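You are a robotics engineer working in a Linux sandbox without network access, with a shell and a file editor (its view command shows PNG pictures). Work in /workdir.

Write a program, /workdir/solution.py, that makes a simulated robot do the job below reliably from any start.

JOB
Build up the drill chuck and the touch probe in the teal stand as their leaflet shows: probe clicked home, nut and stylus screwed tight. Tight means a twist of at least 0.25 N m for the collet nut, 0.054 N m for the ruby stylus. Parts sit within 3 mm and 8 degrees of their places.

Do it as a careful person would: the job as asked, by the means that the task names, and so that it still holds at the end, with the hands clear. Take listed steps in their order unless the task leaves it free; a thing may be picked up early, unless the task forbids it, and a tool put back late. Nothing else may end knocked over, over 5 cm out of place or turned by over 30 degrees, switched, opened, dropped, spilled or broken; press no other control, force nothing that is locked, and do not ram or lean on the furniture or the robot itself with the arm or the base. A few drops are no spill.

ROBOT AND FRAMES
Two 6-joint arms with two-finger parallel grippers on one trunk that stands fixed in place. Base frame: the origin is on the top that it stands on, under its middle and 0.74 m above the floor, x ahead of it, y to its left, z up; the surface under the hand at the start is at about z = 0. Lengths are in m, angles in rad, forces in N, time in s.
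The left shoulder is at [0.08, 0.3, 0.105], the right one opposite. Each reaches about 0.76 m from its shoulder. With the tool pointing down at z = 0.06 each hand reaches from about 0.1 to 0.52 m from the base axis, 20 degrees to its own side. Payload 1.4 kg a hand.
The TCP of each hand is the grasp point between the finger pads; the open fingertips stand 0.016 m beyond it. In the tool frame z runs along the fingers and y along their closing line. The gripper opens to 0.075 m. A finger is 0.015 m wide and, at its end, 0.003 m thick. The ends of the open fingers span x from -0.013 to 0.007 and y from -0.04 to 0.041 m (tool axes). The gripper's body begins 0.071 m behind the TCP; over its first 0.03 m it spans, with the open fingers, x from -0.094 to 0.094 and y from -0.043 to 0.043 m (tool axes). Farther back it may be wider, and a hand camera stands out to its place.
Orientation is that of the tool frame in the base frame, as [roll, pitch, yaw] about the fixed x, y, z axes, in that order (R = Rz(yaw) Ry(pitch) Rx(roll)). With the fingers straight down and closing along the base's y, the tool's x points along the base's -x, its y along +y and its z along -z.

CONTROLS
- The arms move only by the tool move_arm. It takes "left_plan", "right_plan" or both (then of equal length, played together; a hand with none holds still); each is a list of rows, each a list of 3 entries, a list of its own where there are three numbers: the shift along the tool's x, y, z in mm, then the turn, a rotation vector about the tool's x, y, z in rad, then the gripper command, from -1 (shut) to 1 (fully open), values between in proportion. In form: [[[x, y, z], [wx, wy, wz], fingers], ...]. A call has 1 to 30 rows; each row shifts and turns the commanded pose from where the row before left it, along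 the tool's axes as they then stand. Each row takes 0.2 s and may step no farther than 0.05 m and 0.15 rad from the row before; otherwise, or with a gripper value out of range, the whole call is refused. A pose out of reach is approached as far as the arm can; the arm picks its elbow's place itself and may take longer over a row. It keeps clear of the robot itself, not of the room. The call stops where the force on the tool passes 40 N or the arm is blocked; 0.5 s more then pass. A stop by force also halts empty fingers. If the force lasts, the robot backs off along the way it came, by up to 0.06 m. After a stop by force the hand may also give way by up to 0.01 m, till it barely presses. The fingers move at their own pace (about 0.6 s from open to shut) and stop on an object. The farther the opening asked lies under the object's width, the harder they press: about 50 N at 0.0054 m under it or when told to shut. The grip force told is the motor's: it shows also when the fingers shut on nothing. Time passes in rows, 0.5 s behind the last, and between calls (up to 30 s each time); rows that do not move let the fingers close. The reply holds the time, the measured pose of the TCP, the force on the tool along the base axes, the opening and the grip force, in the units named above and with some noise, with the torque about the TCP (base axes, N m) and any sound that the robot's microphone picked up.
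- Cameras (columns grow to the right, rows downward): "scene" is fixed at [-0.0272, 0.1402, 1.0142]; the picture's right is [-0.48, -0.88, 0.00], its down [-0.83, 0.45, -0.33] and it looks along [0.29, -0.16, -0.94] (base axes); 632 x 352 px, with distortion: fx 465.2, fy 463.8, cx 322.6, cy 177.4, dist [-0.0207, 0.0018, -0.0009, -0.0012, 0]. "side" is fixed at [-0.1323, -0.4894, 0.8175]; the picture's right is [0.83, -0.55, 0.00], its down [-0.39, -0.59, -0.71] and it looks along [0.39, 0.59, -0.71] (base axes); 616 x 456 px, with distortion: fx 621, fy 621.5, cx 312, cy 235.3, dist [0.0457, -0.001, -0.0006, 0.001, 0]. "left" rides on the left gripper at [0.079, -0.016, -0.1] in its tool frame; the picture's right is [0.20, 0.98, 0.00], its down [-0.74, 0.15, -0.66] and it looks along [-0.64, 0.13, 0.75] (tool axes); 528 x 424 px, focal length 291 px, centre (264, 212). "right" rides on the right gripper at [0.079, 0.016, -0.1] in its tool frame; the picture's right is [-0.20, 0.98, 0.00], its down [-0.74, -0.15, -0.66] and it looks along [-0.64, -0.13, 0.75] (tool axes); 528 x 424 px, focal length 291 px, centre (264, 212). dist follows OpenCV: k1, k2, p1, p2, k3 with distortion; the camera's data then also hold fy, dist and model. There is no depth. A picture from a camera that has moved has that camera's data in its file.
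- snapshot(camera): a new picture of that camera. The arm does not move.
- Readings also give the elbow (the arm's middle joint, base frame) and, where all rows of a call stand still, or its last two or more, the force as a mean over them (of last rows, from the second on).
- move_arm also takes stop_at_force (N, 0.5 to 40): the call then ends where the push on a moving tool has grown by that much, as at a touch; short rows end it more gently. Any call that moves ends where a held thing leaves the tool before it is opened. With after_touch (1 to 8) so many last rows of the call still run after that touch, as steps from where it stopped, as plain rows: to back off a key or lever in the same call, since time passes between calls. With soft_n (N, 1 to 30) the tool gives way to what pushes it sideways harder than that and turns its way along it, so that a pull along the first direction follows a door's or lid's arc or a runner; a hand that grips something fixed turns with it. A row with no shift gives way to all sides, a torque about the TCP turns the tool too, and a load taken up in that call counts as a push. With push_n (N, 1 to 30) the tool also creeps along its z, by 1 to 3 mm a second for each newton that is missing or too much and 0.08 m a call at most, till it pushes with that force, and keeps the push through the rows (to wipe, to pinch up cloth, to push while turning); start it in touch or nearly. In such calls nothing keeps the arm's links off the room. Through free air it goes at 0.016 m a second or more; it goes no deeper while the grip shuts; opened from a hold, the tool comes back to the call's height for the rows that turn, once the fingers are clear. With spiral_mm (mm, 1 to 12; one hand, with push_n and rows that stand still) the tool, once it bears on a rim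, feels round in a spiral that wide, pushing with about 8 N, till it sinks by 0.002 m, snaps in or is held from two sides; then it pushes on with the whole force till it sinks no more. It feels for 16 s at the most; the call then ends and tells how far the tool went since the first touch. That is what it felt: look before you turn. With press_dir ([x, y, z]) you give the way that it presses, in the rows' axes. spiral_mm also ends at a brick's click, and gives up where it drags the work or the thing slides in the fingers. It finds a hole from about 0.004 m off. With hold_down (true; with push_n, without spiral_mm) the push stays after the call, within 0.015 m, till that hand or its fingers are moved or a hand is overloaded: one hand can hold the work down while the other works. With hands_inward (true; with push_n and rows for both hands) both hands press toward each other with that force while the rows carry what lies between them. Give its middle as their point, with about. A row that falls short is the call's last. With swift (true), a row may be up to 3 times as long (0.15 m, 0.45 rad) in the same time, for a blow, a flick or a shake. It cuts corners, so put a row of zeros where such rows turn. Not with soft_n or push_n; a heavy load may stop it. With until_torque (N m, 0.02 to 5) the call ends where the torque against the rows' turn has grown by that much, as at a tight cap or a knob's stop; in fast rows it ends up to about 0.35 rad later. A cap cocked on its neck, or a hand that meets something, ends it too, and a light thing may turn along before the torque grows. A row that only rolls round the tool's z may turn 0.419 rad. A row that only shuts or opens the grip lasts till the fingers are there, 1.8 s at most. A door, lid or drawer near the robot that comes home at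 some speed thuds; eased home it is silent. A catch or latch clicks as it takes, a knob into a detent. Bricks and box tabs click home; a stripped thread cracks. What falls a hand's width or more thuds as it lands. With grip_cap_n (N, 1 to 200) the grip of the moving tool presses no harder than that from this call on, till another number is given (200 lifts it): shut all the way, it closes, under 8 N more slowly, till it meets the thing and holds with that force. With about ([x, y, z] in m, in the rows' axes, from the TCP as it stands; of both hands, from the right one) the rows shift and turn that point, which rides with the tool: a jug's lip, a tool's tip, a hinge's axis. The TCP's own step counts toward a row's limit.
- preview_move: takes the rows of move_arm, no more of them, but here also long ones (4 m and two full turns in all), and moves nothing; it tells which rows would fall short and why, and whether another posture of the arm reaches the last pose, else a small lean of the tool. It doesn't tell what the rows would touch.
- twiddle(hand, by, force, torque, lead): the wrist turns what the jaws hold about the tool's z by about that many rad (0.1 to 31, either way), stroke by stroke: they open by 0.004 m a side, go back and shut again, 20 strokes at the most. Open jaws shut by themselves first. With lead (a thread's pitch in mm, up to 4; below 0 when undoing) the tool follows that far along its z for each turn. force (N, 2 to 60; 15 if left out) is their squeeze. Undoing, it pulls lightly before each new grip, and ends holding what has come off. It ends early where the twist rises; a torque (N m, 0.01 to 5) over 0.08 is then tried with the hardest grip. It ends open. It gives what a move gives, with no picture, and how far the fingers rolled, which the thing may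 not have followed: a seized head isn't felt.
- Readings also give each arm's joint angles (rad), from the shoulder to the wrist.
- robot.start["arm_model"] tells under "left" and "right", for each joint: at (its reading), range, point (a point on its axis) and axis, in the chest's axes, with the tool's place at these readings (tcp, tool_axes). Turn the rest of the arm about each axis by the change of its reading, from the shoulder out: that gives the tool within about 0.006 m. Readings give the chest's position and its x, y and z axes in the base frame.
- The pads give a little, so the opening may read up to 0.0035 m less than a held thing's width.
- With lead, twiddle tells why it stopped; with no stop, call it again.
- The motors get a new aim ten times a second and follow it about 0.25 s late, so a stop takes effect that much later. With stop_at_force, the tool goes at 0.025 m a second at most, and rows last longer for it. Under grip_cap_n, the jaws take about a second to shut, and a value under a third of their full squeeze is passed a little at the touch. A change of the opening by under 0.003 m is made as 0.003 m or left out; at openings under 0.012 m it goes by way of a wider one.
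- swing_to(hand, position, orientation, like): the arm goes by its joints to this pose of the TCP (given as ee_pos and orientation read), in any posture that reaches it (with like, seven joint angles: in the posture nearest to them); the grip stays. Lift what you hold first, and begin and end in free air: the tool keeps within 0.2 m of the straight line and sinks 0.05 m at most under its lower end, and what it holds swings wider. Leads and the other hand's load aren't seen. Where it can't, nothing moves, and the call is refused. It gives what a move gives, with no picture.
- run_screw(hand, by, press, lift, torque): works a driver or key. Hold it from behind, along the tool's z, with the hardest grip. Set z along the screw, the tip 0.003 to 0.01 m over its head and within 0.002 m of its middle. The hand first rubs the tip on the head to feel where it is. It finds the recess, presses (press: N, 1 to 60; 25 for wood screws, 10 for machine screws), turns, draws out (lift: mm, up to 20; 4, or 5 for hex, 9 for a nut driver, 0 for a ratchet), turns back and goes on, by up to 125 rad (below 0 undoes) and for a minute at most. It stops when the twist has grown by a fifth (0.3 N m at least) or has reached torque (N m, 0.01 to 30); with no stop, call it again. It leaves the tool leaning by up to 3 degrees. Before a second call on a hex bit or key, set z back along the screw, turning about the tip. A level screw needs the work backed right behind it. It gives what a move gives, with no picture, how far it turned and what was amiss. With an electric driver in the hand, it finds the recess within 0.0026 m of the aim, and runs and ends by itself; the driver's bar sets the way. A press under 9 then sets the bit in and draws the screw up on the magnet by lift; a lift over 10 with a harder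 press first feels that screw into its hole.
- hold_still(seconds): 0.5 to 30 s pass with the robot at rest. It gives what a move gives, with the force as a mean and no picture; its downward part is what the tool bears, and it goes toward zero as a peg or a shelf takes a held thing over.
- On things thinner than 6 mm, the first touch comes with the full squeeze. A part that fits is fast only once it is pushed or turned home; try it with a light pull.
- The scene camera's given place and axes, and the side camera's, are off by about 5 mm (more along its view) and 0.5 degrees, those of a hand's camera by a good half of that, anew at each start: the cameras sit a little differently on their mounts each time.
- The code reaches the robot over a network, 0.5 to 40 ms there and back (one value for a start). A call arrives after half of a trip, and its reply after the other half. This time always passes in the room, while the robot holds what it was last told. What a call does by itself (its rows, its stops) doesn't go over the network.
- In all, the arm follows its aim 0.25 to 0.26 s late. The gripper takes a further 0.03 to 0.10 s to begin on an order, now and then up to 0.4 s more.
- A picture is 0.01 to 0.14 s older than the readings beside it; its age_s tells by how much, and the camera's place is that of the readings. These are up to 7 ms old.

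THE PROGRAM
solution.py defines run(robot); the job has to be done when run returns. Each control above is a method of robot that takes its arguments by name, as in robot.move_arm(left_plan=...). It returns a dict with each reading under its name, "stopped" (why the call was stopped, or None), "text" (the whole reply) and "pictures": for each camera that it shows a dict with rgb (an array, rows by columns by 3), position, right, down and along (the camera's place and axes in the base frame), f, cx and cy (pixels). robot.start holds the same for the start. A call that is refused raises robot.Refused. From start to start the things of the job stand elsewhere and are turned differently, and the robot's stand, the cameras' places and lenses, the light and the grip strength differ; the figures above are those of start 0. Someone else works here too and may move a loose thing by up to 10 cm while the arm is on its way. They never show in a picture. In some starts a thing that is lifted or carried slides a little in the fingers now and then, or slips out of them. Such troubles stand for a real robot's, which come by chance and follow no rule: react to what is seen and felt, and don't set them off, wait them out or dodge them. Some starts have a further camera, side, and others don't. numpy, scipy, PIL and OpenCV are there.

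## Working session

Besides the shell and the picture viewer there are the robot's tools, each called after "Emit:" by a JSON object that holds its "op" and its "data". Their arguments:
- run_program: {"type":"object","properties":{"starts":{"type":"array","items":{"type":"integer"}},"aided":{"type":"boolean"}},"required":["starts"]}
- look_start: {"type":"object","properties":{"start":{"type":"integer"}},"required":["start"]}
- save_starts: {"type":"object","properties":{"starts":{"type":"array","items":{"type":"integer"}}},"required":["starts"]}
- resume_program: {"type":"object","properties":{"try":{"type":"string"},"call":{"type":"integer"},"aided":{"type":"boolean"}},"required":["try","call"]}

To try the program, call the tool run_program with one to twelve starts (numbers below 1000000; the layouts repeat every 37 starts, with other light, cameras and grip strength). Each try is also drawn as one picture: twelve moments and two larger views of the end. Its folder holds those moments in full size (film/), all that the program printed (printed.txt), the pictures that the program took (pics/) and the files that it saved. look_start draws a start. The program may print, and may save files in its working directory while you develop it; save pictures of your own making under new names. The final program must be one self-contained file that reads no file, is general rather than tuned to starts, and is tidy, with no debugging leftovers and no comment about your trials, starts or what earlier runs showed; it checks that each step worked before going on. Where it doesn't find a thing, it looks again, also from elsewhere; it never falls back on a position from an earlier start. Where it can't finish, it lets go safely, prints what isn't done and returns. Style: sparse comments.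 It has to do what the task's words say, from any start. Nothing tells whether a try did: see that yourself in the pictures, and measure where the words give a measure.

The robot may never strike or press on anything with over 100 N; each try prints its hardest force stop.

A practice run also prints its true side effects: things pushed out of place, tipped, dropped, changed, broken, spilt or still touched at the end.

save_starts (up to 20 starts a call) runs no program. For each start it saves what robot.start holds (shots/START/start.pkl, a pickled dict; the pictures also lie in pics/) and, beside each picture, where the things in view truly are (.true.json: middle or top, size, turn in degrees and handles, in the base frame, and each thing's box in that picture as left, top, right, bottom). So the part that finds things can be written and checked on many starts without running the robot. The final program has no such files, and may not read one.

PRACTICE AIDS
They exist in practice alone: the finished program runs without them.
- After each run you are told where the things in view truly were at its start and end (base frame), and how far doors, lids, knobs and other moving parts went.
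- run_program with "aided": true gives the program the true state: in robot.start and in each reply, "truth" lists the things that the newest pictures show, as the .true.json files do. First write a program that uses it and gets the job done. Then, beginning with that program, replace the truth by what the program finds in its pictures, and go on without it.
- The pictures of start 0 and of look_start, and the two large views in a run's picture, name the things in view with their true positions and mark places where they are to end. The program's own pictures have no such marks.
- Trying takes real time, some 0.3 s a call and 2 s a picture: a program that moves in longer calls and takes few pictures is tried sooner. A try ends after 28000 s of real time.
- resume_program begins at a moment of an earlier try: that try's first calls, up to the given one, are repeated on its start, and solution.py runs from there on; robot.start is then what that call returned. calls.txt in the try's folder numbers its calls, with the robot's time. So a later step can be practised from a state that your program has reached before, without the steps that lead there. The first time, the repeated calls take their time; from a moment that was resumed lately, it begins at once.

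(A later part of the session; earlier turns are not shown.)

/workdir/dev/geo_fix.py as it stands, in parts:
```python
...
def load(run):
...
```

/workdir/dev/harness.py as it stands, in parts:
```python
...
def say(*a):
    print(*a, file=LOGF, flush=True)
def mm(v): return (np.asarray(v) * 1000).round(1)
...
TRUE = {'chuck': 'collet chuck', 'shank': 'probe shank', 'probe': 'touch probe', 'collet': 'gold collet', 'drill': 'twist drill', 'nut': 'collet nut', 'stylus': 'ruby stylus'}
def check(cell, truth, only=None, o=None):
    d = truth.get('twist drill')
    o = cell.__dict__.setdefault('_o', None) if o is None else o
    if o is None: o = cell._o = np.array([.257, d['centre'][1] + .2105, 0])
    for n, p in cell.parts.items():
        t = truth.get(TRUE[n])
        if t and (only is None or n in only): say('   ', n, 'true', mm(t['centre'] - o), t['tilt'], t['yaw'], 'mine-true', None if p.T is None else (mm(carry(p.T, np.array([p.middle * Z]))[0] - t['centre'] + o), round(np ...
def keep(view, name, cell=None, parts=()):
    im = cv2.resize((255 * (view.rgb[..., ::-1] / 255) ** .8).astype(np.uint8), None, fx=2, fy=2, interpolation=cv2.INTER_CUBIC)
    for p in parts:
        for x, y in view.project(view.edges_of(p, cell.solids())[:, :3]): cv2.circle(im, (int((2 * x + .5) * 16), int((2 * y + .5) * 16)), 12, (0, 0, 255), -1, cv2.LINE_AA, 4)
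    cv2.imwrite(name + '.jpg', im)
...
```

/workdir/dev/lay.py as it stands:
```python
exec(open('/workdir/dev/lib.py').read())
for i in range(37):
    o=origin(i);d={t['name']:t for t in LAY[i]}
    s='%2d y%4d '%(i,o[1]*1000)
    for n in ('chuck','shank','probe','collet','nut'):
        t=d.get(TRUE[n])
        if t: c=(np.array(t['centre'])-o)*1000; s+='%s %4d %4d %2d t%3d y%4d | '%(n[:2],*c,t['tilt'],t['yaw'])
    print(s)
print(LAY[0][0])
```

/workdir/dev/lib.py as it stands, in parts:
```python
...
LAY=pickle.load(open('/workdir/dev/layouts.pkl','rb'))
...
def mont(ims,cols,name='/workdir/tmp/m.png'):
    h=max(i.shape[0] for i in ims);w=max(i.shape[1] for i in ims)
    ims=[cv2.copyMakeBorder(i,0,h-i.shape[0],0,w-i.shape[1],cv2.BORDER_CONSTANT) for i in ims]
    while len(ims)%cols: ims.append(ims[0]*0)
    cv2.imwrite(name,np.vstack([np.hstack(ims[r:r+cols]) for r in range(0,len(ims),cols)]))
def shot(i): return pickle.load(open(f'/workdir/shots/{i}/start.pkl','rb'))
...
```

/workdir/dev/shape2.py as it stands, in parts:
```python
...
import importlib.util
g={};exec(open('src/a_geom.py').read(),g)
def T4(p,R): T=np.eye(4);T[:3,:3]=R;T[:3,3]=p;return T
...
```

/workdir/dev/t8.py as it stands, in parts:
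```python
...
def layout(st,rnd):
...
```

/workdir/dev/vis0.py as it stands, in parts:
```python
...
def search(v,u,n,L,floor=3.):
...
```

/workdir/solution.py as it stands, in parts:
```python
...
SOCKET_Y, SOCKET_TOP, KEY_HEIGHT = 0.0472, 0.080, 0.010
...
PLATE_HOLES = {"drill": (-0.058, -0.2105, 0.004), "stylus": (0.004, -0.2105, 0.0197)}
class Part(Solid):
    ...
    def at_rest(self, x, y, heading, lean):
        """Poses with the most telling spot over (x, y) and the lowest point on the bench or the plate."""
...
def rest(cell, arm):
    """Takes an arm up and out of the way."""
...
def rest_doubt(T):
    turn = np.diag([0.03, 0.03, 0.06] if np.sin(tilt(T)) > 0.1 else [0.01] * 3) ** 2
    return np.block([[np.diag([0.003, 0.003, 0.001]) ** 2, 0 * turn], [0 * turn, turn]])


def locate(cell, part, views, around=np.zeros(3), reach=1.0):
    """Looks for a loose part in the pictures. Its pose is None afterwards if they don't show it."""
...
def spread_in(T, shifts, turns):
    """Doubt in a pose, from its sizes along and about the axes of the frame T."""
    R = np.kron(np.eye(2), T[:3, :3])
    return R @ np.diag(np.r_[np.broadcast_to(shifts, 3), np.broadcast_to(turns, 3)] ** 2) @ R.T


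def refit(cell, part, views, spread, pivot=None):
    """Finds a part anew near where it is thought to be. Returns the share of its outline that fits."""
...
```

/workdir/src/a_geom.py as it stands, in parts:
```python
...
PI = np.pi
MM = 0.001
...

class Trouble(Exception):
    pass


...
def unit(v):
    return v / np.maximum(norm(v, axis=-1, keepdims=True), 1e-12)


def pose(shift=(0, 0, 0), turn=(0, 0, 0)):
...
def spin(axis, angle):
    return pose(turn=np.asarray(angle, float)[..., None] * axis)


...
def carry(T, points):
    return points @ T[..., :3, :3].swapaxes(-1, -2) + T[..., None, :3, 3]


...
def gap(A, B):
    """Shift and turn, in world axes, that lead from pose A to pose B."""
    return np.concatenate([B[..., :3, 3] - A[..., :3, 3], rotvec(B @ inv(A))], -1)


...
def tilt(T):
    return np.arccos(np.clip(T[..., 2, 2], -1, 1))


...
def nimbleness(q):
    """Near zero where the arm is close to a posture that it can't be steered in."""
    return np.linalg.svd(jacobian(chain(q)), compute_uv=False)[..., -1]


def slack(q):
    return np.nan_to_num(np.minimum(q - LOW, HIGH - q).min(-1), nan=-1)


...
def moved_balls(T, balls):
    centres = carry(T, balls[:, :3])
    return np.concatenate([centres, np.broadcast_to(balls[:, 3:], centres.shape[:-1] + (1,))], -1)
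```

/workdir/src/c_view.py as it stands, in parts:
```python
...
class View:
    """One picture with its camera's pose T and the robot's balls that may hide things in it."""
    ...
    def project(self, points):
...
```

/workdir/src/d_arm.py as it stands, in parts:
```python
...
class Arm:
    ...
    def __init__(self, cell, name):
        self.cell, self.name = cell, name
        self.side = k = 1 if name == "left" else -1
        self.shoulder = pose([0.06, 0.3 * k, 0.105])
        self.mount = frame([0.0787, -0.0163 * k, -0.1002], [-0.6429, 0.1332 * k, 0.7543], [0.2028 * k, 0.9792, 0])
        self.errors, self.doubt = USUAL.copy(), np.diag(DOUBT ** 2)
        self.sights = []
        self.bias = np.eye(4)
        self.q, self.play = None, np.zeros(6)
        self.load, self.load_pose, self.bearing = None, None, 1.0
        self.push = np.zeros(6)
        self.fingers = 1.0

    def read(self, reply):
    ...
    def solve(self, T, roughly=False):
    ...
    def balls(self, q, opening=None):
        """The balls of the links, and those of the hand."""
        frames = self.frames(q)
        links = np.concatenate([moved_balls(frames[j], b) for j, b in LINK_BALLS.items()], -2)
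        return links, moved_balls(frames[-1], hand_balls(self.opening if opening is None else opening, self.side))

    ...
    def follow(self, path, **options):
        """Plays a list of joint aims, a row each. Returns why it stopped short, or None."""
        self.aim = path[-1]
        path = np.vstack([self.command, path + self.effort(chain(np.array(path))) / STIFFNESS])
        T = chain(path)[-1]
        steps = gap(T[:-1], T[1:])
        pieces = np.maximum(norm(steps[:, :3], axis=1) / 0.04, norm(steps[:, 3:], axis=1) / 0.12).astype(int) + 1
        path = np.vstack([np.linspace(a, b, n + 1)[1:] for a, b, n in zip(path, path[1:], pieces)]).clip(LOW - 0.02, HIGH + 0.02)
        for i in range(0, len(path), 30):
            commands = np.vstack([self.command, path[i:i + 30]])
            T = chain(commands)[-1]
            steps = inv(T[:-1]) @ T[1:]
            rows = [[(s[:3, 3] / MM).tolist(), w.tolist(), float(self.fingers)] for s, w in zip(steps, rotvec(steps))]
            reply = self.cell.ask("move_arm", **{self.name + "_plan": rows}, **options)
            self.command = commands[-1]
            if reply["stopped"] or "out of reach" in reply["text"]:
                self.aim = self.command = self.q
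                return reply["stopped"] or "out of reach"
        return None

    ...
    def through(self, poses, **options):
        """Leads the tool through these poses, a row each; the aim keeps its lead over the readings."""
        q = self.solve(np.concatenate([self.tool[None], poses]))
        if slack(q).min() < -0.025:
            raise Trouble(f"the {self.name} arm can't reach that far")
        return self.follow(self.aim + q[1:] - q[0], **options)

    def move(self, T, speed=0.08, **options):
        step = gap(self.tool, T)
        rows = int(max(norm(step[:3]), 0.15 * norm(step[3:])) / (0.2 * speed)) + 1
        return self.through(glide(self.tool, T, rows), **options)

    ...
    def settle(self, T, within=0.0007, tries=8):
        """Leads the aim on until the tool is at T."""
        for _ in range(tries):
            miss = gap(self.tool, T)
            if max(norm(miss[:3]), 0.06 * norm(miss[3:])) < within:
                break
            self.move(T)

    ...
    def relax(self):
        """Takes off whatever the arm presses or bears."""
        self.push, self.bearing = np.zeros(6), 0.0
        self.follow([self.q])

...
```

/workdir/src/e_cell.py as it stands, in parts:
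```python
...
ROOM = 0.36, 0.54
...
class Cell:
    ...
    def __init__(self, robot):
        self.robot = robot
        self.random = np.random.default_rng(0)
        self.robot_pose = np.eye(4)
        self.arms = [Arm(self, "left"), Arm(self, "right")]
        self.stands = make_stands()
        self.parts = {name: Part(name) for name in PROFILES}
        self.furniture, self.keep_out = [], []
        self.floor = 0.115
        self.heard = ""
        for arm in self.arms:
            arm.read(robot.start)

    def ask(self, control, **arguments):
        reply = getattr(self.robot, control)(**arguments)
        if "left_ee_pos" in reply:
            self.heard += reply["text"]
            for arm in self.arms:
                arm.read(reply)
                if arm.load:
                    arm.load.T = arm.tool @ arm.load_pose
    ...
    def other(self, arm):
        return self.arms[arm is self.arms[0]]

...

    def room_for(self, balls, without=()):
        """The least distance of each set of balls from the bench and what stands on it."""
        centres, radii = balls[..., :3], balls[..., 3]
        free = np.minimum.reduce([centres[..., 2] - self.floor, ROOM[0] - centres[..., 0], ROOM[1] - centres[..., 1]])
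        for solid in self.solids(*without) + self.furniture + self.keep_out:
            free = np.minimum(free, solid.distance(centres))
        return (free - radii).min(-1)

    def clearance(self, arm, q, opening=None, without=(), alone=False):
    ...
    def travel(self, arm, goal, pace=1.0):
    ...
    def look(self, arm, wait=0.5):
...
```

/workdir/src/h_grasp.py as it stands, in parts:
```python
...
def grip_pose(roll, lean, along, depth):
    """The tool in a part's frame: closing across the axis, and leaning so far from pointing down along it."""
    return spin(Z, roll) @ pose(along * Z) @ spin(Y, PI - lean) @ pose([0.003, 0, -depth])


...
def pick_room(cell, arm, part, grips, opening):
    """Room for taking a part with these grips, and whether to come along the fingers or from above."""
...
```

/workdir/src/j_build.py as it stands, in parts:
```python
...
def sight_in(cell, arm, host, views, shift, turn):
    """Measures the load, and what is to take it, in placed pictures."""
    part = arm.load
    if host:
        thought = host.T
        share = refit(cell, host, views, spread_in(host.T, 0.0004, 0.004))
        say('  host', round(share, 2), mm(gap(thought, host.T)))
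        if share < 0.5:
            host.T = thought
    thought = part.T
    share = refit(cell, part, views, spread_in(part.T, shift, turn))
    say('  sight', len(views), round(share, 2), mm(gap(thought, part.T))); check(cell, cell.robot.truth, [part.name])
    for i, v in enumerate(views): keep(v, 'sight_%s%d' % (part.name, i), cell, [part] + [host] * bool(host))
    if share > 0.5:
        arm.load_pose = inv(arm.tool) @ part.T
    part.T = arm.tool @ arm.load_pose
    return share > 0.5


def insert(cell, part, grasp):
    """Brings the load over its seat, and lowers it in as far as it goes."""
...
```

```bash
cd /workdir; python dev/lay.py | head -37; cat > dev/o2.py <<'E'
import sys; sys.path.insert(0,'dev')
from lib import *
ims=[]
for a in sys.argv[1:]:
    st,n=a.split(':');st=int(st);s=shot(st)
    c=[t for t in LAY[st] if t['name']==TRUE[n]][0]['centre']
    cam='side' if 'side' in s['pictures'] else 'scene'
    v=View(s['pictures'][cam],cam);x,y=v.project(np.array([c]))[0];R=60 if cam=='side' else 45
    im=cv2.getRectSubPix(np.ascontiguousarray(v.rgb[...,::-1]),(2*R,2*R),(x,y));im=cv2.resize((255*(im/255)**.7).astype(np.uint8),(300,300),interpolation=cv2.INTER_CUBIC)
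    cv2.putText(im,a,(5,20),0,.6,(0,255,255),2);ims.append(im)
mont(ims,5)
E
python dev/o2.py 10:chuck 16:chuck 34:chuck 35:chuck 20:shank 33:shank 9:probe 11:probe 28:probe 29:probe
```

```text
 0 y  70 ch   89  -23 22 t 90 y 165 | sh  151  153 18 t 75 y 171 | pr  123   56 20 t 90 y   4 | co -130  -23 16 t  0 y -58 | nu   14 -155 32 t  0 y-100 | 
 1 y  70 ch   77  290 22 t 90 y-171 | sh   74   18 20 t 84 y -50 | pr  110  127 20 t 90 y  58 | co -131 -128 16 t  0 y 114 | nu   12 -159 32 t  0 y -97 | 
 2 y  70 ch  110  104 21 t 85 y -38 | sh  105    4 20 t 84 y  86 | pr  -85   73 20 t 90 y 100 | co -145 -191 16 t  0 y -25 | nu    8 -153 32 t  0 y -80 | 
 3 y  70 ch -135   97 19 t 76 y  24 | sh  -88   39 20 t 84 y -62 | pr   93  -97 20 t 90 y -49 | co  118  108 16 t  0 y  25 | nu   -3 -154 32 t  0 y -82 | 
 4 y  70 ch  104   83 22 t 90 y-124 | sh  149  178 18 t 76 y  23 | pr   95 -103 20 t 90 y  64 | co -101  -37 16 t  0 y   6 | nu   -6 -156 32 t  0 y -98 | 
 5 y 170 ch   91   22 23 t 90 y-117 | sh  -31  248 20 t 84 y 169 | pr  -94   33 20 t 90 y   5 | co  106  -72 16 t  0 y-148 | nu   -4 -153 32 t  0 y -91 | 
 6 y 170 ch   73   70 22 t 90 y-109 | sh   85  -49 20 t 84 y-105 | pr -199  -61 20 t 90 y-150 | co -120  -71 16 t  0 y -46 | nu   18 -161 32 t  0 y -85 | 
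 7 y  20 ch -134  144 22 t 90 y-162 | sh   94  -31 20 t 84 y  27 | pr   88   89 20 t 90 y-102 | co  -82  -33 16 t  0 y -99 | nu   -6 -163 32 t  0 y -82 | 
 8 y -29 ch -102  219 22 t 90 y -98 | sh  -96   81 20 t 84 y-125 | pr   94  -44 20 t 90 y-120 | co  113 -127 16 t  0 y -30 | nu    2 -151 32 t  0 y -83 | 
 9 y -29 ch  101  -52 22 t 90 y 121 | sh -107  195 20 t 84 y  66 | pr   46  110 20 t 90 y-130 | co -136  -52 16 t  0 y  37 | nu    5 -156 32 t  0 y -96 | 
10 y  70 ch   42  231 22 t 90 y   2 | sh -101   65 20 t 84 y 155 | pr  110   18 20 t 90 y  44 | co  102   92 16 t  0 y 112 | nu    3 -153 32 t  0 y -85 | 
11 y  70 ch  117    3 22 t 90 y  74 | sh  -80   22 20 t 84 y  99 | pr  -96 -282 20 t 90 y-105 | co  131 -245 16 t  0 y 152 | nu    6 -160 32 t  0 y -87 | 
12 y  70 ch  106   17 23 t 90 y -79 | sh -104   81 22 t 90 y -53 | pr  145 -175 20 t 90 y -90 | co  -77  -59 16 t  0 y 163 | nu   20 -159 32 t  0 y -93 | 
13 y 270 ch   90  102 22 t 90 y-112 | sh  -63  266 20 t 84 y-130 | pr -170 -128 20 t 90 y -56 | co  -90    9 16 t  0 y 145 | nu  -11 -159 32 t  0 y-108 | 
14 y 370 ch -120  173 22 t 90 y-116 | sh  149   -2 52 t180 y  -9 | pr  101  -77 20 t 90 y -19 | co  129 -177 16 t  0 y -51 | nu   -7 -166 32 t  0 y -88 | 
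15 y  70 ch -104 -118 23 t 90 y 128 | sh   93  -76 20 t 84 y   0 | pr -158   71 20 t 90 y  24 | co  136 -148 16 t  0 y  98 | nu    8 -162 32 t  0 y-100 | 
16 y 370 ch  -27  114 23 t 90 y -75 | sh -134  138 20 t 84 y 106 | pr  115  -72 20 t 90 y   6 | co -141 -217 16 t  0 y  53 | nu    4 -152 32 t  0 y -90 | 
17 y  70 ch -135  -90 20 t 75 y-122 | sh   89   78 20 t 84 y -46 | pr -180   88 20 t 90 y -19 | co   75  -31 16 t  0 y  78 | nu  -12 -152 32 t  0 y -82 | 
18 y 270 ch   -9  234 22 t 90 y  14 | sh  114   87 18 t 75 y 141 | pr   97  -32 20 t 90 y-100 | co  122 -111 16 t  0 y-161 | nu   -7 -165 32 t  0 y -89 | 
19 y  20 ch -106   40 22 t 90 y -13 | sh   75   91 20 t 84 y -37 | pr -153  -68 20 t 90 y -56 | co  102  -10 16 t  0 y-163 | nu   -6 -162 32 t  0 y -99 | 
20 y  70 ch   72  232 22 t 90 y-171 | sh -116  167 18 t 75 y -19 | pr   70  -18 20 t 90 y 143 | co   56  -92 16 t  0 y  59 | nu    1 -145 32 t  0 y -92 | 
21 y  70 ch   76  107 22 t 90 y 159 | sh  -81  -23 20 t 84 y -91 | pr -231 -184 20 t 90 y 154 | co -204   30 16 t  0 y -83 | nu   -6 -163 32 t  0 y -84 | 
22 y  70 ch   37  239 22 t 90 y   3 | sh   77  -45 20 t 84 y  90 | pr  -63    9 20 t 90 y-173 | co -184    6 16 t  0 y-143 | nu   -5 -165 32 t  0 y -93 | 
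23 y 120 ch  -11  255 22 t 90 y-141 | sh  113  113 20 t 84 y   9 | pr  107   -1 20 t 90 y 110 | co  124 -104 16 t  0 y -27 | nu    4 -148 32 t  0 y -96 | 
24 y  20 ch -140  144 22 t 90 y  16 | sh   85  -94 18 t 75 y -45 | pr -138  -18 20 t 90 y -16 | co -164  -52 16 t  0 y-109 | nu    2 -154 32 t  0 y -91 | 
25 y  70 ch  -34  240 22 t 90 y  18 | sh  140 -108 23 t 90 y 173 | pr -125   24 20 t 90 y  91 | co -141 -303 16 t  0 y  11 | nu    5 -167 32 t  0 y -91 | 
26 y -29 ch   62  251 22 t 90 y 170 | sh  -53  255 20 t 84 y  20 | pr   98  -55 20 t 90 y -25 | co -130  -98 16 t  0 y  72 | nu  -10 -159 32 t  0 y-100 | 
27 y  20 ch   99   70 22 t 90 y -37 | sh  118  234 20 t 84 y   9 | pr  125 -203 20 t 90 y 107 | co -143  130 16 t  0 y  67 | nu   12 -164 32 t  0 y -86 | 
28 y -29 ch -101  109 20 t 75 y  66 | sh -143  162 17 t 76 y   7 | pr  119 -153 20 t 90 y -95 | co -100   56 16 t  0 y 144 | nu   -6 -157 32 t  0 y -91 | 
29 y  70 ch -113  -64 22 t 90 y 177 | sh  -95  104 20 t 84 y-135 | pr    1  121 20 t 90 y  83 | co   86   99 16 t  0 y -68 | nu   -1 -164 32 t  0 y -84 | 
30 y  70 ch -111  -32 22 t 90 y -99 | sh    1  225 18 t 75 y -88 | pr  101   39 20 t 90 y-153 | co -103  107 16 t  0 y  62 | nu   -1 -163 32 t  0 y -85 | 
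31 y -29 ch   69  233 22 t 90 y  -2 | sh   99  -93 22 t 90 y-147 | pr  -83  -71 20 t 90 y-169 | co   91   97 16 t  0 y-169 | nu    2 -164 32 t  0 y -98 | 
32 y  70 ch -132   17 22 t 90 y -87 | sh   75   30 22 t 90 y-100 | pr -163 -123 20 t 90 y -74 | co -260 -219 16 t  0 y 125 | nu  -10 -159 32 t  0 y -90 | 
33 y -29 ch   50  280 22 t 90 y 101 | sh  -60  256 20 t 84 y 140 | pr -188 -124 20 t 90 y-107 | co  -83   67 16 t  0 y 177 | nu    5 -159 32 t  0 y -88 | 
34 y 170 ch  -22  237 19 t 76 y  -6 | sh  103  -81 20 t 84 y 116 | pr -158  -34 20 t 90 y -17 | co -116    7 16 t  0 y-124 | nu    4 -151 32 t  0 y -92 | 
35 y  70 ch   54  110 22 t 90 y   9 | sh   68  -66 20 t 84 y  49 | pr  -71  -41 20 t 90 y -47 | co -212 -160 16 t  0 y 113 | nu    6 -160 32 t  0 y -86 | 
36 y  70 ch  157  -62 23 t 90 y  19 | sh  -61    5 17 t 76 y-104 | pr   96   37 20 t 90 y -11 | co -171 -218 16 t  0 y-146 | nu   -7 -155 32 t  0 y -77 | 
```

View /workdir/tmp/m.png

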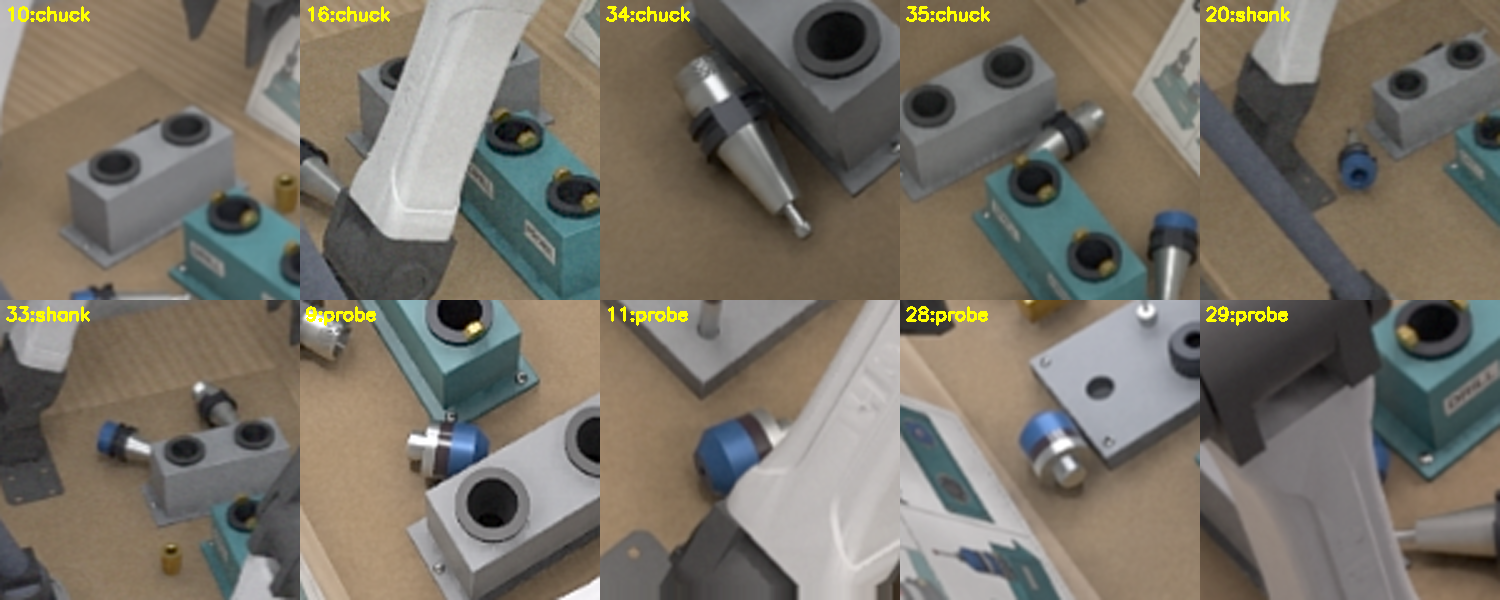

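```bash
cd /workdir; cat > dev/o3.py <<'E'
__name__='x';exec(open('/workdir/dev/t8.py').read())
leans=np.radians([0,15,30,45,55,65,75,90,105,115,125,135,150,165,180]);leans=np.r_[leans,-leans[1:-1]]
R=np.radians(np.arange(-180,180,7.5))
S={'chuck':[(10,46),(37,31.5),(-12,28),(-40,20),(-58,9)],'shank':[(10,46),(29,40),(-12,28),(-40,20),(-58,9)],'probe':[(19,40),(-6,20)]}
for a in sys.argv[1:]:
    st,n=a.split(':');cell=layout(int(st),0);p=cell.parts[n]
    if n=='probe':
        for m in ('chuck','shank'): cell.parts[m].T=None
    print(a,mm(p.T[:3,3]),p.T[:3,2],'floor',cell.floor,'part room',mm(cell.room_for(moved_balls(p.T,p.balls)+[0,0,.003,0],(p,))))
    for along,w in S[n]:
        s='   %4d '%along
        for depth,play in ((4,12),(9,12),(9,6)):
            best=(-1,'-',0,0)
            for arm in cell.arms:
                G=grip_pose(R[None],leans[:,None],along*MM,depth*MM)
                pr,above=pick_room(cell,arm,p,G,(w+play)*MM)
                i,j=np.unravel_index(pr.argmax(),pr.shape);best=max(best,(pr.max(),arm.name[0],np.degrees(leans[i]),np.degrees(np.arcsin((p.T@G[i,j])[2,1]))))
            s+=' %5.1f %s lean%4d roll%4d |'%(max(best[0]*1000,-99),*best[1:])
        print(s)
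E
python dev/o3.py 10:chuck 16:chuck 34:chuck 35:chuck 20:shank 33:shank 9:probe 11:probe 28:probe 29:probe
```

```text
10:chuck [ 52.2 231.8  23. ] [0.9994 0.0349 0.    ] floor 0 part room 2.8
     10   -6.5 l lean  75 roll -37 |  -3.5 l lean  75 roll -37 |  -1.1 l lean  75 roll -37 |
     37   -0.1 l lean  75 roll -29 |   2.6 l lean  90 roll -37 |   3.1 l lean  90 roll -37 |
    -12   -1.8 l lean 115 roll -22 |   0.0 l lean 115 roll -29 |  -0.4 l lean 115 roll -52 |
    -40    1.8 l lean  90 roll -37 |   4.8 l lean  90 roll -37 |   2.2 l lean 105 roll -59 |
    -58    1.6 l lean  90 roll -29 |   2.2 l lean  90 roll -22 |  -0.7 l lean  90 roll -14 |
16:chuck [-25.6 105.6  23. ] [ 0.2588 -0.9659  0.    ] floor 0 part room -34.8
     10    0.3 l lean -75 roll  -7 |   0.6 l lean -75 roll   0 |  -0.2 l lean -75 roll   0 |
     37  -14.9 l lean -90 roll  15 | -14.8 l lean -90 roll  15 | -15.5 l lean -90 roll  15 |
    -12   -3.4 l lean -75 roll -45 |  -1.4 l lean -75 roll -45 |  -1.8 l lean -75 roll -37 |
    -40  -17.3 l lean  75 roll -29 | -15.1 l lean -65 roll -45 | -14.6 l lean -65 roll -52 |
    -58  -27.5 l lean  65 roll -45 | -25.1 l lean -75 roll -75 | -24.9 l lean -75 roll -75 |
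34:chuck [-14.1 236.6  22.3] [ 0.965  -0.1014  0.2419] floor 0 part room 2.3
     10   -3.5 l lean -90 roll  36 |  -0.4 l lean -90 roll  36 |   1.3 l lean -90 roll  36 |
     37    0.1 l lean  90 roll -36 |   2.8 l lean 105 roll -36 |   3.1 l lean  90 roll -21 |
    -12    0.5 l lean -90 roll  14 |   2.3 l lean 125 roll -14 |   1.8 l lean 125 roll -14 |
    -40   -0.8 l lean-105 roll   7 |   2.5 l lean -90 roll   7 |   1.9 l lean-105 roll  14 |
    -58   -2.9 l lean-105 roll   0 |  -0.1 l lean-105 roll   7 |  -0.3 l lean -90 roll   7 |
35:chuck [ 64.1 111.9  23. ] [0.9877 0.1564 0.    ] floor 0 part room 3.0
     10   -2.3 r lean 105 roll  22 |  -0.3 r lean 105 roll  22 |   2.5 r lean 105 roll  22 |
     37   -0.3 r lean 105 roll  22 |   0.1 r lean 115 roll  22 |   1.4 l lean  75 roll -52 |
    -12   -2.2 l lean 105 roll   7 |  -0.7 l lean 105 roll   7 |  -2.0 r lean 105 roll  29 |
    -40   -6.1 r lean  65 roll  45 |  -4.9 l lean  65 roll  14 |  -4.7 l lean  65 roll  14 |
    -58   -7.0 l lean 105 roll  -7 |  -5.5 l lean  90 roll  -7 |  -3.1 l lean  90 roll  -7 |
20:shank [-101.2  162.4   22.2] [ 0.9133 -0.3145  0.2588] floor 0 part room -16.7
     10   -2.6 l lean  90 roll  28 |  -0.6 l lean  90 roll  28 |   0.4 l lean  90 roll  36 |
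     29   -3.9 l lean -65 roll -50 |  -1.2 l lean -75 roll -50 |  -0.5 l lean -75 roll -56 |
    -12   -4.0 l lean  90 roll  28 |  -2.2 l lean  90 roll  28 |  -1.8 r lean -75 roll -50 |
    -40   -7.8 r lean  75 roll  28 |  -5.2 l lean  75 roll  36 |  -3.4 l lean  75 roll  36 |
    -58  -11.5 l lean  65 roll  21 | -12.4 l lean  65 roll  21 | -10.8 l lean  65 roll  21 |
33:shank [-72.3 266.9  22.9] [-0.7618  0.6393  0.1045] floor 0 part room 2.9
     10   -7.0 l lean -90 roll -37 |  -8.2 l lean -90 roll -37 |  -5.2 l lean -90 roll -37 |
     29   -2.6 l lean-105 roll -44 |  -1.1 l lean-105 roll -44 |  -0.7 l lean -90 roll -44 |
    -12   -2.9 r lean 105 roll  -7 |  -0.5 l lean -90 roll -29 |   0.1 l lean -90 roll -37 |
    -40   -5.1 l lean -75 roll -44 |  -1.4 l lean  75 roll  59 |  -2.7 l lean -75 roll -44 |
    -58   -1.6 l lean -75 roll -37 |   1.5 l lean -75 roll -37 |  -0.9 l lean -75 roll -37 |
9:probe [ 57.6 123.1  20. ] [-0.6428 -0.766   0.    ] floor 0 part room -3.8
     19   -1.0 l lean 105 roll -14 |   0.2 r lean -75 roll  22 |   1.6 r lean -75 roll  22 |
     -6   -3.8 r lean -75 roll  45 |  -3.9 r lean -75 roll  45 |  -6.3 r lean -75 roll  37 |
11:probe [ -91.7 -266.6   20. ] [-0.2588 -0.9659  0.    ] floor 0 part room -16.9
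     19  -10.8 l lean 125 roll  45 |  -7.8 l lean 125 roll  37 |  -9.7 l lean 125 roll  37 |
     -6   -3.9 l lean 125 roll  37 |  -2.0 l lean 125 roll  37 |  -4.2 l lean 125 roll  37 |
28:probe [ 120.4 -137.1   20. ] [-0.0872 -0.9962  0.    ] floor 0 part room 2.5
     19   -3.0 r lean  55 roll -15 |  -1.0 r lean  55 roll -15 |   0.3 r lean  55 roll -15 |
     -6   -3.8 l lean 115 roll  14 |  -1.4 l lean 135 roll -14 |  -2.4 l lean 135 roll -14 |
29:probe [ -1.  105.1  20. ] [0.1219 0.9925 0.    ] floor 0 part room -15.0
     19   -5.1 l lean -75 roll -22 |  -2.3 l lean -75 roll -29 |  -2.3 l lean -75 roll -29 |
     -6   -4.0 l lean -55 roll -22 |  -4.0 l lean -55 roll -30 |  -6.4 l lean -65 roll  29 |
```

```bash
cd /workdir; cat > build.sh <<'E'
#!/bin/bash
cd /workdir
if [ -n "$1" ]; then cat src/[a-z]_*.py dev/harness.py dev/$1.py > solution.py; else cat src/[a-z]_*.py | grep -v '#D$' > solution.py; fi
python -m py_compile solution.py && wc -l solution.py
E
python - <<'E'
import re
def sub(f,a,b,n=1):
    s=open(f).read(); assert a in s,(f,a); open(f,'w').write(s.replace(a,b) if n==0 else s.replace(a,b,n))
sub('src/a_geom.py','''class Trouble(Exception):
    pass
''','''class Trouble(Exception):
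    """A step went wrong; looking again and another go may mend it."""
''')
sub('src/d_arm.py','''            reply = self.cell.ask("move_arm", **{self.name + "_plan": rows}, **options)
            self.command = commands[-1]
''','''            self.command = commands[-1]
            reply = self.cell.ask("move_arm", **{self.name + "_plan": rows}, **options)
''')
sub('src/d_arm.py','self.load, self.load_pose, self.bearing = None, None, 1.0','self.load, self.load_pose, self.grasp, self.bearing = None, None, None, 1.0')
sub('src/e_cell.py','''            for arm in self.arms:
                arm.read(reply)
                if arm.load:
                    arm.load.T = arm.tool @ arm.load_pose
        return reply
''','''            for arm in self.arms:
                arm.read(reply)
            for arm in self.arms:
                if part := arm.load:
                    part.T = arm.tool @ arm.load_pose
                    if arm.opening < arm.grasp.width / 2:
                        arm.load = None
                        raise Trouble(f"the {part.name} slipped out of the fingers")
        return reply
''')
sub('src/e_cell.py','''    def room_for(self, balls, without=()):
        """The least distance of each set of balls from the bench and what stands on it."""
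        centres, radii = balls[..., :3], balls[..., 3]
        free = np.minimum.reduce([centres[..., 2] - self.floor, ROOM[0] - centres[..., 0], ROOM[1] - centres[..., 1]])
''','''    def room_for(self, balls, without=(), sink=0.0):
        """The least distance of each set of balls from the bench and what stands on it."""
        centres, radii = balls[..., :3], balls[..., 3]
        free = np.minimum.reduce([centres[..., 2] - self.floor + sink, ROOM[0] - centres[..., 0], ROOM[1] - centres[..., 1]])
''')
E
cat > src/h_grasp.py <<'E'


# ---------------------------------------------------------------- grasps

# A grip: the spot on the part's axis, how far beyond the TCP that lies on the pads, the part's width there,
# and how much wider the fingers open. The tight ones are for parts that lie awkwardly.
GRIPS = {"chuck": [(10, 4, 46, 12), (37, 5, 31.5, 12)], "shank": [(10, 4, 46, 12)], "probe": [(19, 5, 40, 12)],
         "nut": [(11, 9, 41, 12)], "collet": [(28, 10, 24.4, 12)], "drill": [(68, 4, 12, 12)], "stylus": [(8, 12, 14, 12)]}
TIGHT_GRIPS = {"chuck": [(10, 9, 46, 7), (37, 9, 31.5, 7), (-14, 9, 28, 7)],
               "shank": [(10, 9, 46, 7), (28, 9, 40, 7), (-14, 9, 28, 7)], "probe": [(19, 9, 40, 6), (-6, 9, 20, 8)],
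               "nut": [(10, 11, 41, 7)], "collet": [(28, 11, 24.4, 6)], "drill": [(60, 12.5, 12, 9)], "stylus": [(6, 12.5, 14, 8)]}
ROLLS = np.radians(np.arange(-180, 180, 10))
LEANS = np.radians([15, 25, 35, 45, 52, 58, 65, 72, 80, 90, 105, 120, 135, 150])
LEANS = np.r_[LEANS, -LEANS]


def grip_pose(roll, lean, along, depth):
    """The tool in a part's frame: closing across the axis, and leaning so far from pointing down along it."""
    return spin(Z, roll) @ pose(along * Z) @ spin(Y, PI - lean) @ pose([0.003, 0, -depth])


def room_at(cell, arm, poses, opening, without=()):
    """The room at these tool poses; less near the end of the arm's range."""
    q = arm.solve(poses, roughly=True)
    ok = (slack(q) > 0.02) & (poses[..., 2, 2] < 0.1)
    room = np.full(ok.shape, -1.0)
    if ok.any():
        q[ok] = arm.solve(poses[ok])
        ok &= slack(q) > 0.02
    if ok.any():
        ease = np.minimum((slack(q[ok]) - 0.02) / 10, (nimbleness(q[ok]) - 0.05) / 3)
        room[ok] = np.minimum(cell.clearance(arm, q[ok], opening, without, alone=True), np.where(ease > 0, ease, -1))
    return room


def room_along(cell, arm, poses, opening, without=()):
    """The least room over a series of poses; the first axis runs along the series."""
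    room = np.full(poses.shape[1:-2], 1.0)
    for T in poses:
        ok = room > -0.004
        if ok.any():
            room[ok] = np.minimum(room[ok], room_at(cell, arm, T[ok], opening, without))
    return room


def pick_room(cell, arm, part, grips, opening):
    """Room for taking a part with these grips, and whether to come along the fingers or from above."""
    T = part.T @ grips
    room = room_along(cell, arm, np.array([pose(up * Z) @ T for up in (0, 0.05, 0.025)]), opening, (part,))
    ways = np.full((2, *room.shape), -1.0)
    T, ok = T[room > -0.004], room > -0.004
    for way, at in zip(ways, (lambda d: T @ pose(-d * Z), lambda d: pose(d * Z) @ T)) if len(T) else ():
        way[ok] = room_along(cell, arm, np.array([at(d) for d in (0, 0.015, 0.03, 0.05)]), opening)
    return np.minimum(room, ways.max(0)), ways[1] > ways[0] + 0.001


def spread_out(room, steps):
    """Rates each of ROLLS by its room and by that of its neighbours."""
    return room.clip(-1, 0.004) + 0.02 * sum(np.roll(room.clip(-0.005), k, -1) for k in range(-steps, steps + 1))


class Grasp:
    def __init__(self, arm, grip, lean, roll=0.0, room=0.0, above=False):
        self.arm, self.lean, self.room, self.above = arm, lean, room, above
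        self.along, depth, self.width, play = np.array(grip) * MM
        self.opening = self.width + play
        self.hold = grip_pose(roll, lean, self.along, depth)


def grasps(cell, part, grips):
    """For each arm, grip and lean the roomiest way of taking a part where it is."""
    found = []
    for arm in cell.arms:
        for grip in grips:
            along, depth, width, play = np.array(grip) * MM
            room, above = pick_room(cell, arm, part, grip_pose(ROLLS, LEANS[:, None], along, depth), width + play)
            found += [Grasp(arm, grip, LEANS[i], ROLLS[j], room[i, j], above[i, j])
                      for i, j in enumerate(spread_out(room, 3).argmax(1)) if room[i, j] > -0.003]
    return found


# For each part: its socket, what takes it, and the height of its foot or flange
# when it meets the mouth, when the fit gets snug, when it may be let go at the earliest and at the latest, and at home.
SEATS = {"chuck": (SOCKET_Y, None, 159, 100, 94, 86, 80), "shank": (-SOCKET_Y, None, 159, 100, 94, 86, 80),
         "collet": (SOCKET_Y, "chuck", 130, 120, 118, 111, 108), "drill": (SOCKET_Y, "collet", 140, 139, 120, 109, 108),
         "nut": (SOCKET_Y, "drill", 204, 130, 132, 126, 121.7), "probe": (-SOCKET_Y, "shank", 128, 127, 124, 116, 116),
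         "stylus": (-SOCKET_Y, "probe", 167, 166.5, 165.5, 162, 161)}
HOVER = 0.012


class Seat:
    def __init__(self, cell, part):
        self.cell, self.part = cell, part
        self.y, host, *heights = SEATS[part.name]
        self.host = cell.parts.get(host)
        self.mouth, self.snug, self.inside, self.release, self.home = np.array(heights) * MM

    def at(self, height, roll=0.0):
        place = carry(self.host.T, np.array([self.host.z[-1] * Z]))[0, :2] if self.host else (0, self.y)
        return pose([*place, height]) @ spin(Z, roll)

    def room(self, arm, hold, opening):
        """For each of ROLLS, the room that the arm has while it puts the part in."""
        heights = self.release, self.mouth + HOVER, (self.mouth + self.release) / 2
        return room_along(self.cell, arm, np.array([self.at(z, ROLLS) @ hold for z in heights]), opening, (self.part,))

    def rate(self, grasp):
        """How well a grasp serves for putting the part in; below zero if it doesn't."""
        room = self.room(grasp.arm, grasp.hold, grasp.opening) if abs(grasp.lean) < 1.6 else np.zeros(1)
        if (room > 0.0005).sum() < 3:
            return -1
        return 0.004 + min(room.max(), 0.003) + 0.0003 * min((room > 0).sum(), 10) - 0.002 * abs(abs(grasp.lean) - 0.6)


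def resting_places(cell, part):
    """Free poses to put a part down in, and how well it can be taken to its seat from each."""
    x, y, heading = cell.random.uniform((-0.21, -0.3, -PI), (0.16, 0.34, PI), (3000, 3)).T
    T = part.at_rest(x, y, heading, cell.random.choice(part.put_tilts, len(x)))
    T = T[cell.room_for(moved_balls(T, part.balls), (part,), 1) > 0.025][:300]
    seat, onward = Seat(cell, part), np.zeros(len(T))
    for arm in cell.arms:
        for grasp in (Grasp(arm, GRIPS[part.name][0], lean) for lean in np.radians([35, 45, 52, 58, -35, -45, -58])):
            if (rating := seat.rate(grasp)) > 0:
                room = level_room(cell, part, grasp, T).max(1)
                onward = np.maximum(onward, (room > 0.001) * (rating + room.clip(0, 0.008)))
    return T, onward


def level_room(cell, part, grasp, places):
    """For each place and each of ROLLS, the room for a grasp there whose fingers close about level."""
    hold = inv(grasp.arm.load_pose) if grasp.arm.load else grasp.hold
    T = places[:, None] @ spin(Z, ROLLS) @ hold
    level = (np.abs(T[..., 2, 1]) < 0.2) & (T[..., 2, 2] < 0)
    room = np.full(level.shape, -1.0)
    room[level] = room_along(cell, grasp.arm, np.array([T[level], pose(0.05 * Z) @ T[level]]), grasp.opening, (part,))
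    return room
E
cat > src/i_handle.py <<'E'


# ---------------------------------------------------------------- taking and putting

def back_off(cell, arm):
    """Takes the open hand out from round a part, by the roomiest way."""
    T = arm.tool
    ways = [unit(-T[:3, 2] * a + Z * b) for a, b in ((1, 0), (1, 1), (0, 1), (1, -0.3))]
    poses = pose(np.array([0.008, 0.016, 0.03, 0.05])[:, None, None] * ways) @ T
    way = ways[room_along(cell, arm, poses, arm.opening).argmax()]
    poses = pose(np.linspace(0.006, 0.05, 7)[:, None] * way) @ T
    poses = poses[np.minimum.accumulate(slack(arm.solve(poses))) > -0.02]
    if len(poses):
        arm.through(poses)


def let_go(cell, arm):
    arm.relax()
    arm.load = None
    arm.grip(arm.grasp.opening)
    back_off(cell, arm)


def check_hold(cell, arm):
    """Sees how the load sits in the fingers now."""
    view, part = cell.look(arm), arm.load
    for size in (1, 2.5):
        part.T = arm.tool @ arm.load_pose
        spread = spread_in(arm.tool, size * np.array([0.002, 0.0005, 0.002]), size * np.array([0.012, 0.06, 0.012]))
        share = refit(cell, part, [view], spread, arm.grasp.along)
        say('  hold', part.name, view.placed, round(share, 2), mm(gap(arm.tool @ arm.load_pose, part.T))); keep(view, 'hold_' + part.name, cell, [part])  #D
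        if share > 0.55:
            arm.load_pose = inv(arm.tool) @ part.T
            break
    part.T = arm.tool @ arm.load_pose
    return view


def take(cell, part, grasp):
    """Picks a part up. False if the arm has no way there."""
    arm = grasp.arm

    def before(distance):
        T = part.T @ grasp.hold
        return pose(distance * Z) @ T if grasp.above else T @ pose(-distance * Z)

    rest(cell, cell.other(arm))
    arm.grip(grasp.opening, grip_cap_n=200)
    if not cell.travel(arm, arm.solve(before(0.05))):
        return False
    view, thought = cell.look(arm), part.T
    share = refit(cell, part, [view], rest_doubt(part.T) / 3)
    say('  take', part.name, arm.name, 'at', mm(grasp.along), 'lean', np.degrees(grasp.lean).round(), 'room', mm(grasp.room), view.placed, round(share, 2), mm(gap(thought, part.T))); keep(view, 'take_' + part.name, cell, [part])  #D
    if share < 0.5:
        raise Trouble(f"the {part.name} isn't where it was")
    arm.grasp = grasp
    for distance, within in ((0.03, 0.002), (0.018, 0.0012), (0.008, 0.0012), (0, 0.001)):
        arm.move(before(distance), 0.04)
        arm.settle(before(distance), within, 3)
    st(arm, '  at', before(0))  #D
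    arm.grip(0)
    st(arm, '  shut', before(0))  #D
    if not -0.004 < arm.opening - grasp.width < 0.002:
        raise Trouble(f"the fingers missed the {part.name}")
    arm.load, arm.load_pose, arm.bearing = part, inv(grasp.hold), 1.0
    start = arm.tool
    for up in (0.008, 0.02, 0.05):
        arm.move(pose(up * Z) @ start, 0.04)
    check_hold(cell, arm)
    return True


def lower(arm, goal, snug, wary, press=0.004):
    """Lowers the load to a pose, steering it above the height snug and going slowly near the heights wary.

    Returns the height at which it came to bear on something, or arrived.
    """
    part, owed = arm.load, 0
    while (left := (height := part.T[2, 3]) - goal[2, 3]) > 0.0007 and owed < press:
        step = min(left + 0.001, np.clip(np.abs(height - np.array(wary)).min() / 2, 0.003, 0.012))
        steered = pose((left - step) * Z) @ goal @ inv(arm.load_pose)
        arm.move(steered if height > snug else pose(-step * Z) @ arm.tool, 0.025)
        owed = max(0, owed + step - (height - part.T[2, 3]) - 0.0002)
        say('     low', mm(part.T[:3, 3] - goal[:3, 3]), mm(part.T[:2, 2]), mm(owed), arm.force)  #D
    return part.T[2, 3]


def rate_places(cell, part, grasp, places, onward):
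    room = level_room(cell, part, grasp, places)
    return np.where(room > 0.0005, room.clip(0, 0.004) + (onward - 0.01 * norm(places[:, :2, 3] - part.T[:2, 3], axis=1))[:, None] + 0.01, -1)


def put_down(cell, arm, places, onward):
    """Lays the load on the bench, in the best of these places. False if the arm gets to none."""
    part = arm.load
    rating = rate_places(cell, part, arm.grasp, places, onward)
    for i in np.argsort(-rating.max(1))[:5]:
        goal = places[i] @ spin(Z, ROLLS[rating[i].argmax()])
        if rating[i].max() > 0 and cell.travel(arm, arm.solve(pose(0.04 * Z) @ goal @ inv(arm.load_pose)), 0.7):
            say('  put down', mm(goal[:3, 3]), goal[:3, 2].round(2), mm(onward[i]))  #D
            check_hold(cell, arm)
            lower(arm, pose(-0.006 * Z) @ goal, 0, [goal[2, 3] + 0.004], 0.003)
            arm.relax()
            arm.load = None
            arm.grip(arm.opening + 0.004)
            let_go(cell, arm)
            part.T = goal
            view = cell.look(arm)
            locate(cell, part, [view], goal[:3, 3], 0.07)
            keep(view, 'laid_' + part.name, cell, [part] * (part.T is not None)); check(cell, cell.robot.truth, [part.name])  #D
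            if part.T is None:
                search(cell, part, goal[:3, 3])
            return True
    return False


def fetch(cell, part, whim):
    """Takes a part so that it can go to its seat. Where it lies badly for that, it is first put down in another pose.

    whim shuffles the choice among grasps, so that a second go is not the same as the first.
    """
    seat = Seat(cell, part)

    def ranked(options, rating):
        ratings = [rating(option) for option in options]
        order = np.argsort(-np.array(ratings) - whim * cell.random.random(len(options)))
        return [options[i] for i in order if ratings[i] > -0.5]

    for _ in range(4):
        picks = grasps(cell, part, GRIPS[part.name])
        if not any(grasp.room > 0.0015 for grasp in picks) or part.name in PLATE_HOLES:
            picks += grasps(cell, part, TIGHT_GRIPS[part.name]) if part.name not in PLATE_HOLES or tilt(part.T) > 0.5 else []
        for grasp in ranked([g for g in picks if g.room > 0.0005 and g.along > 0], lambda g: seat.rate(g) + 2 * min(g.room, 0.004))[:4]:
            if take(cell, part, grasp):
                return grasp.arm
        places, onward = resting_places(cell, part)
        picks = ranked(picks, lambda g: min(g.room, 0.004) - 0.05 * abs(g.along - part.centre[0, 2]))[:10]
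        for grasp in ranked(picks, lambda g: 4 * min(g.room, 0.004) - 0.1 * abs(g.along - part.centre[0, 2])
                            + rate_places(cell, part, g, places, onward).max())[:4]:
            if take(cell, part, grasp):
                if not put_down(cell, grasp.arm, places, onward):
                    raise Trouble(f"there is no place to put the {part.name}")
                break
        else:
            break
    raise Trouble(f"the hands can't get at the {part.name}")
E
cat dev/x1.py; grep -n "rests\|Mishap" src/*.py
```

```text
def run(robot):
    r=Log(robot)
    try:
        cell=Cell(r);t=time.time()
        wide=find_place(cell)
        views=survey(cell,(7,7))
        for p in cell.parts.values(): say(p.name,np.round(locate(cell,p,views+wide)[2:],2))
        check(cell,r.truth);cell.floor=0
        dump(cell,'base',views=views,wide=wide)
        print(len(views),[n for n,p in cell.parts.items() if p.T is None],len(r.log)-1)
    finally:
        r.save()
src/b_model.py:138:        rows, bore, self.mass, rests = PROFILES[name]
src/b_model.py:140:        self.name, self.bore, self.rests = name, bore * MM, np.radians(rests)
src/g_find.py:84:    for lean in part.rests if len(places) else ():
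src/j_build.py:64:        raise Mishap(f"there is no way to the {part.name}'s seat")
src/j_build.py:145:            raise Mishap(f"there is no way to the {self.part.name}")
```

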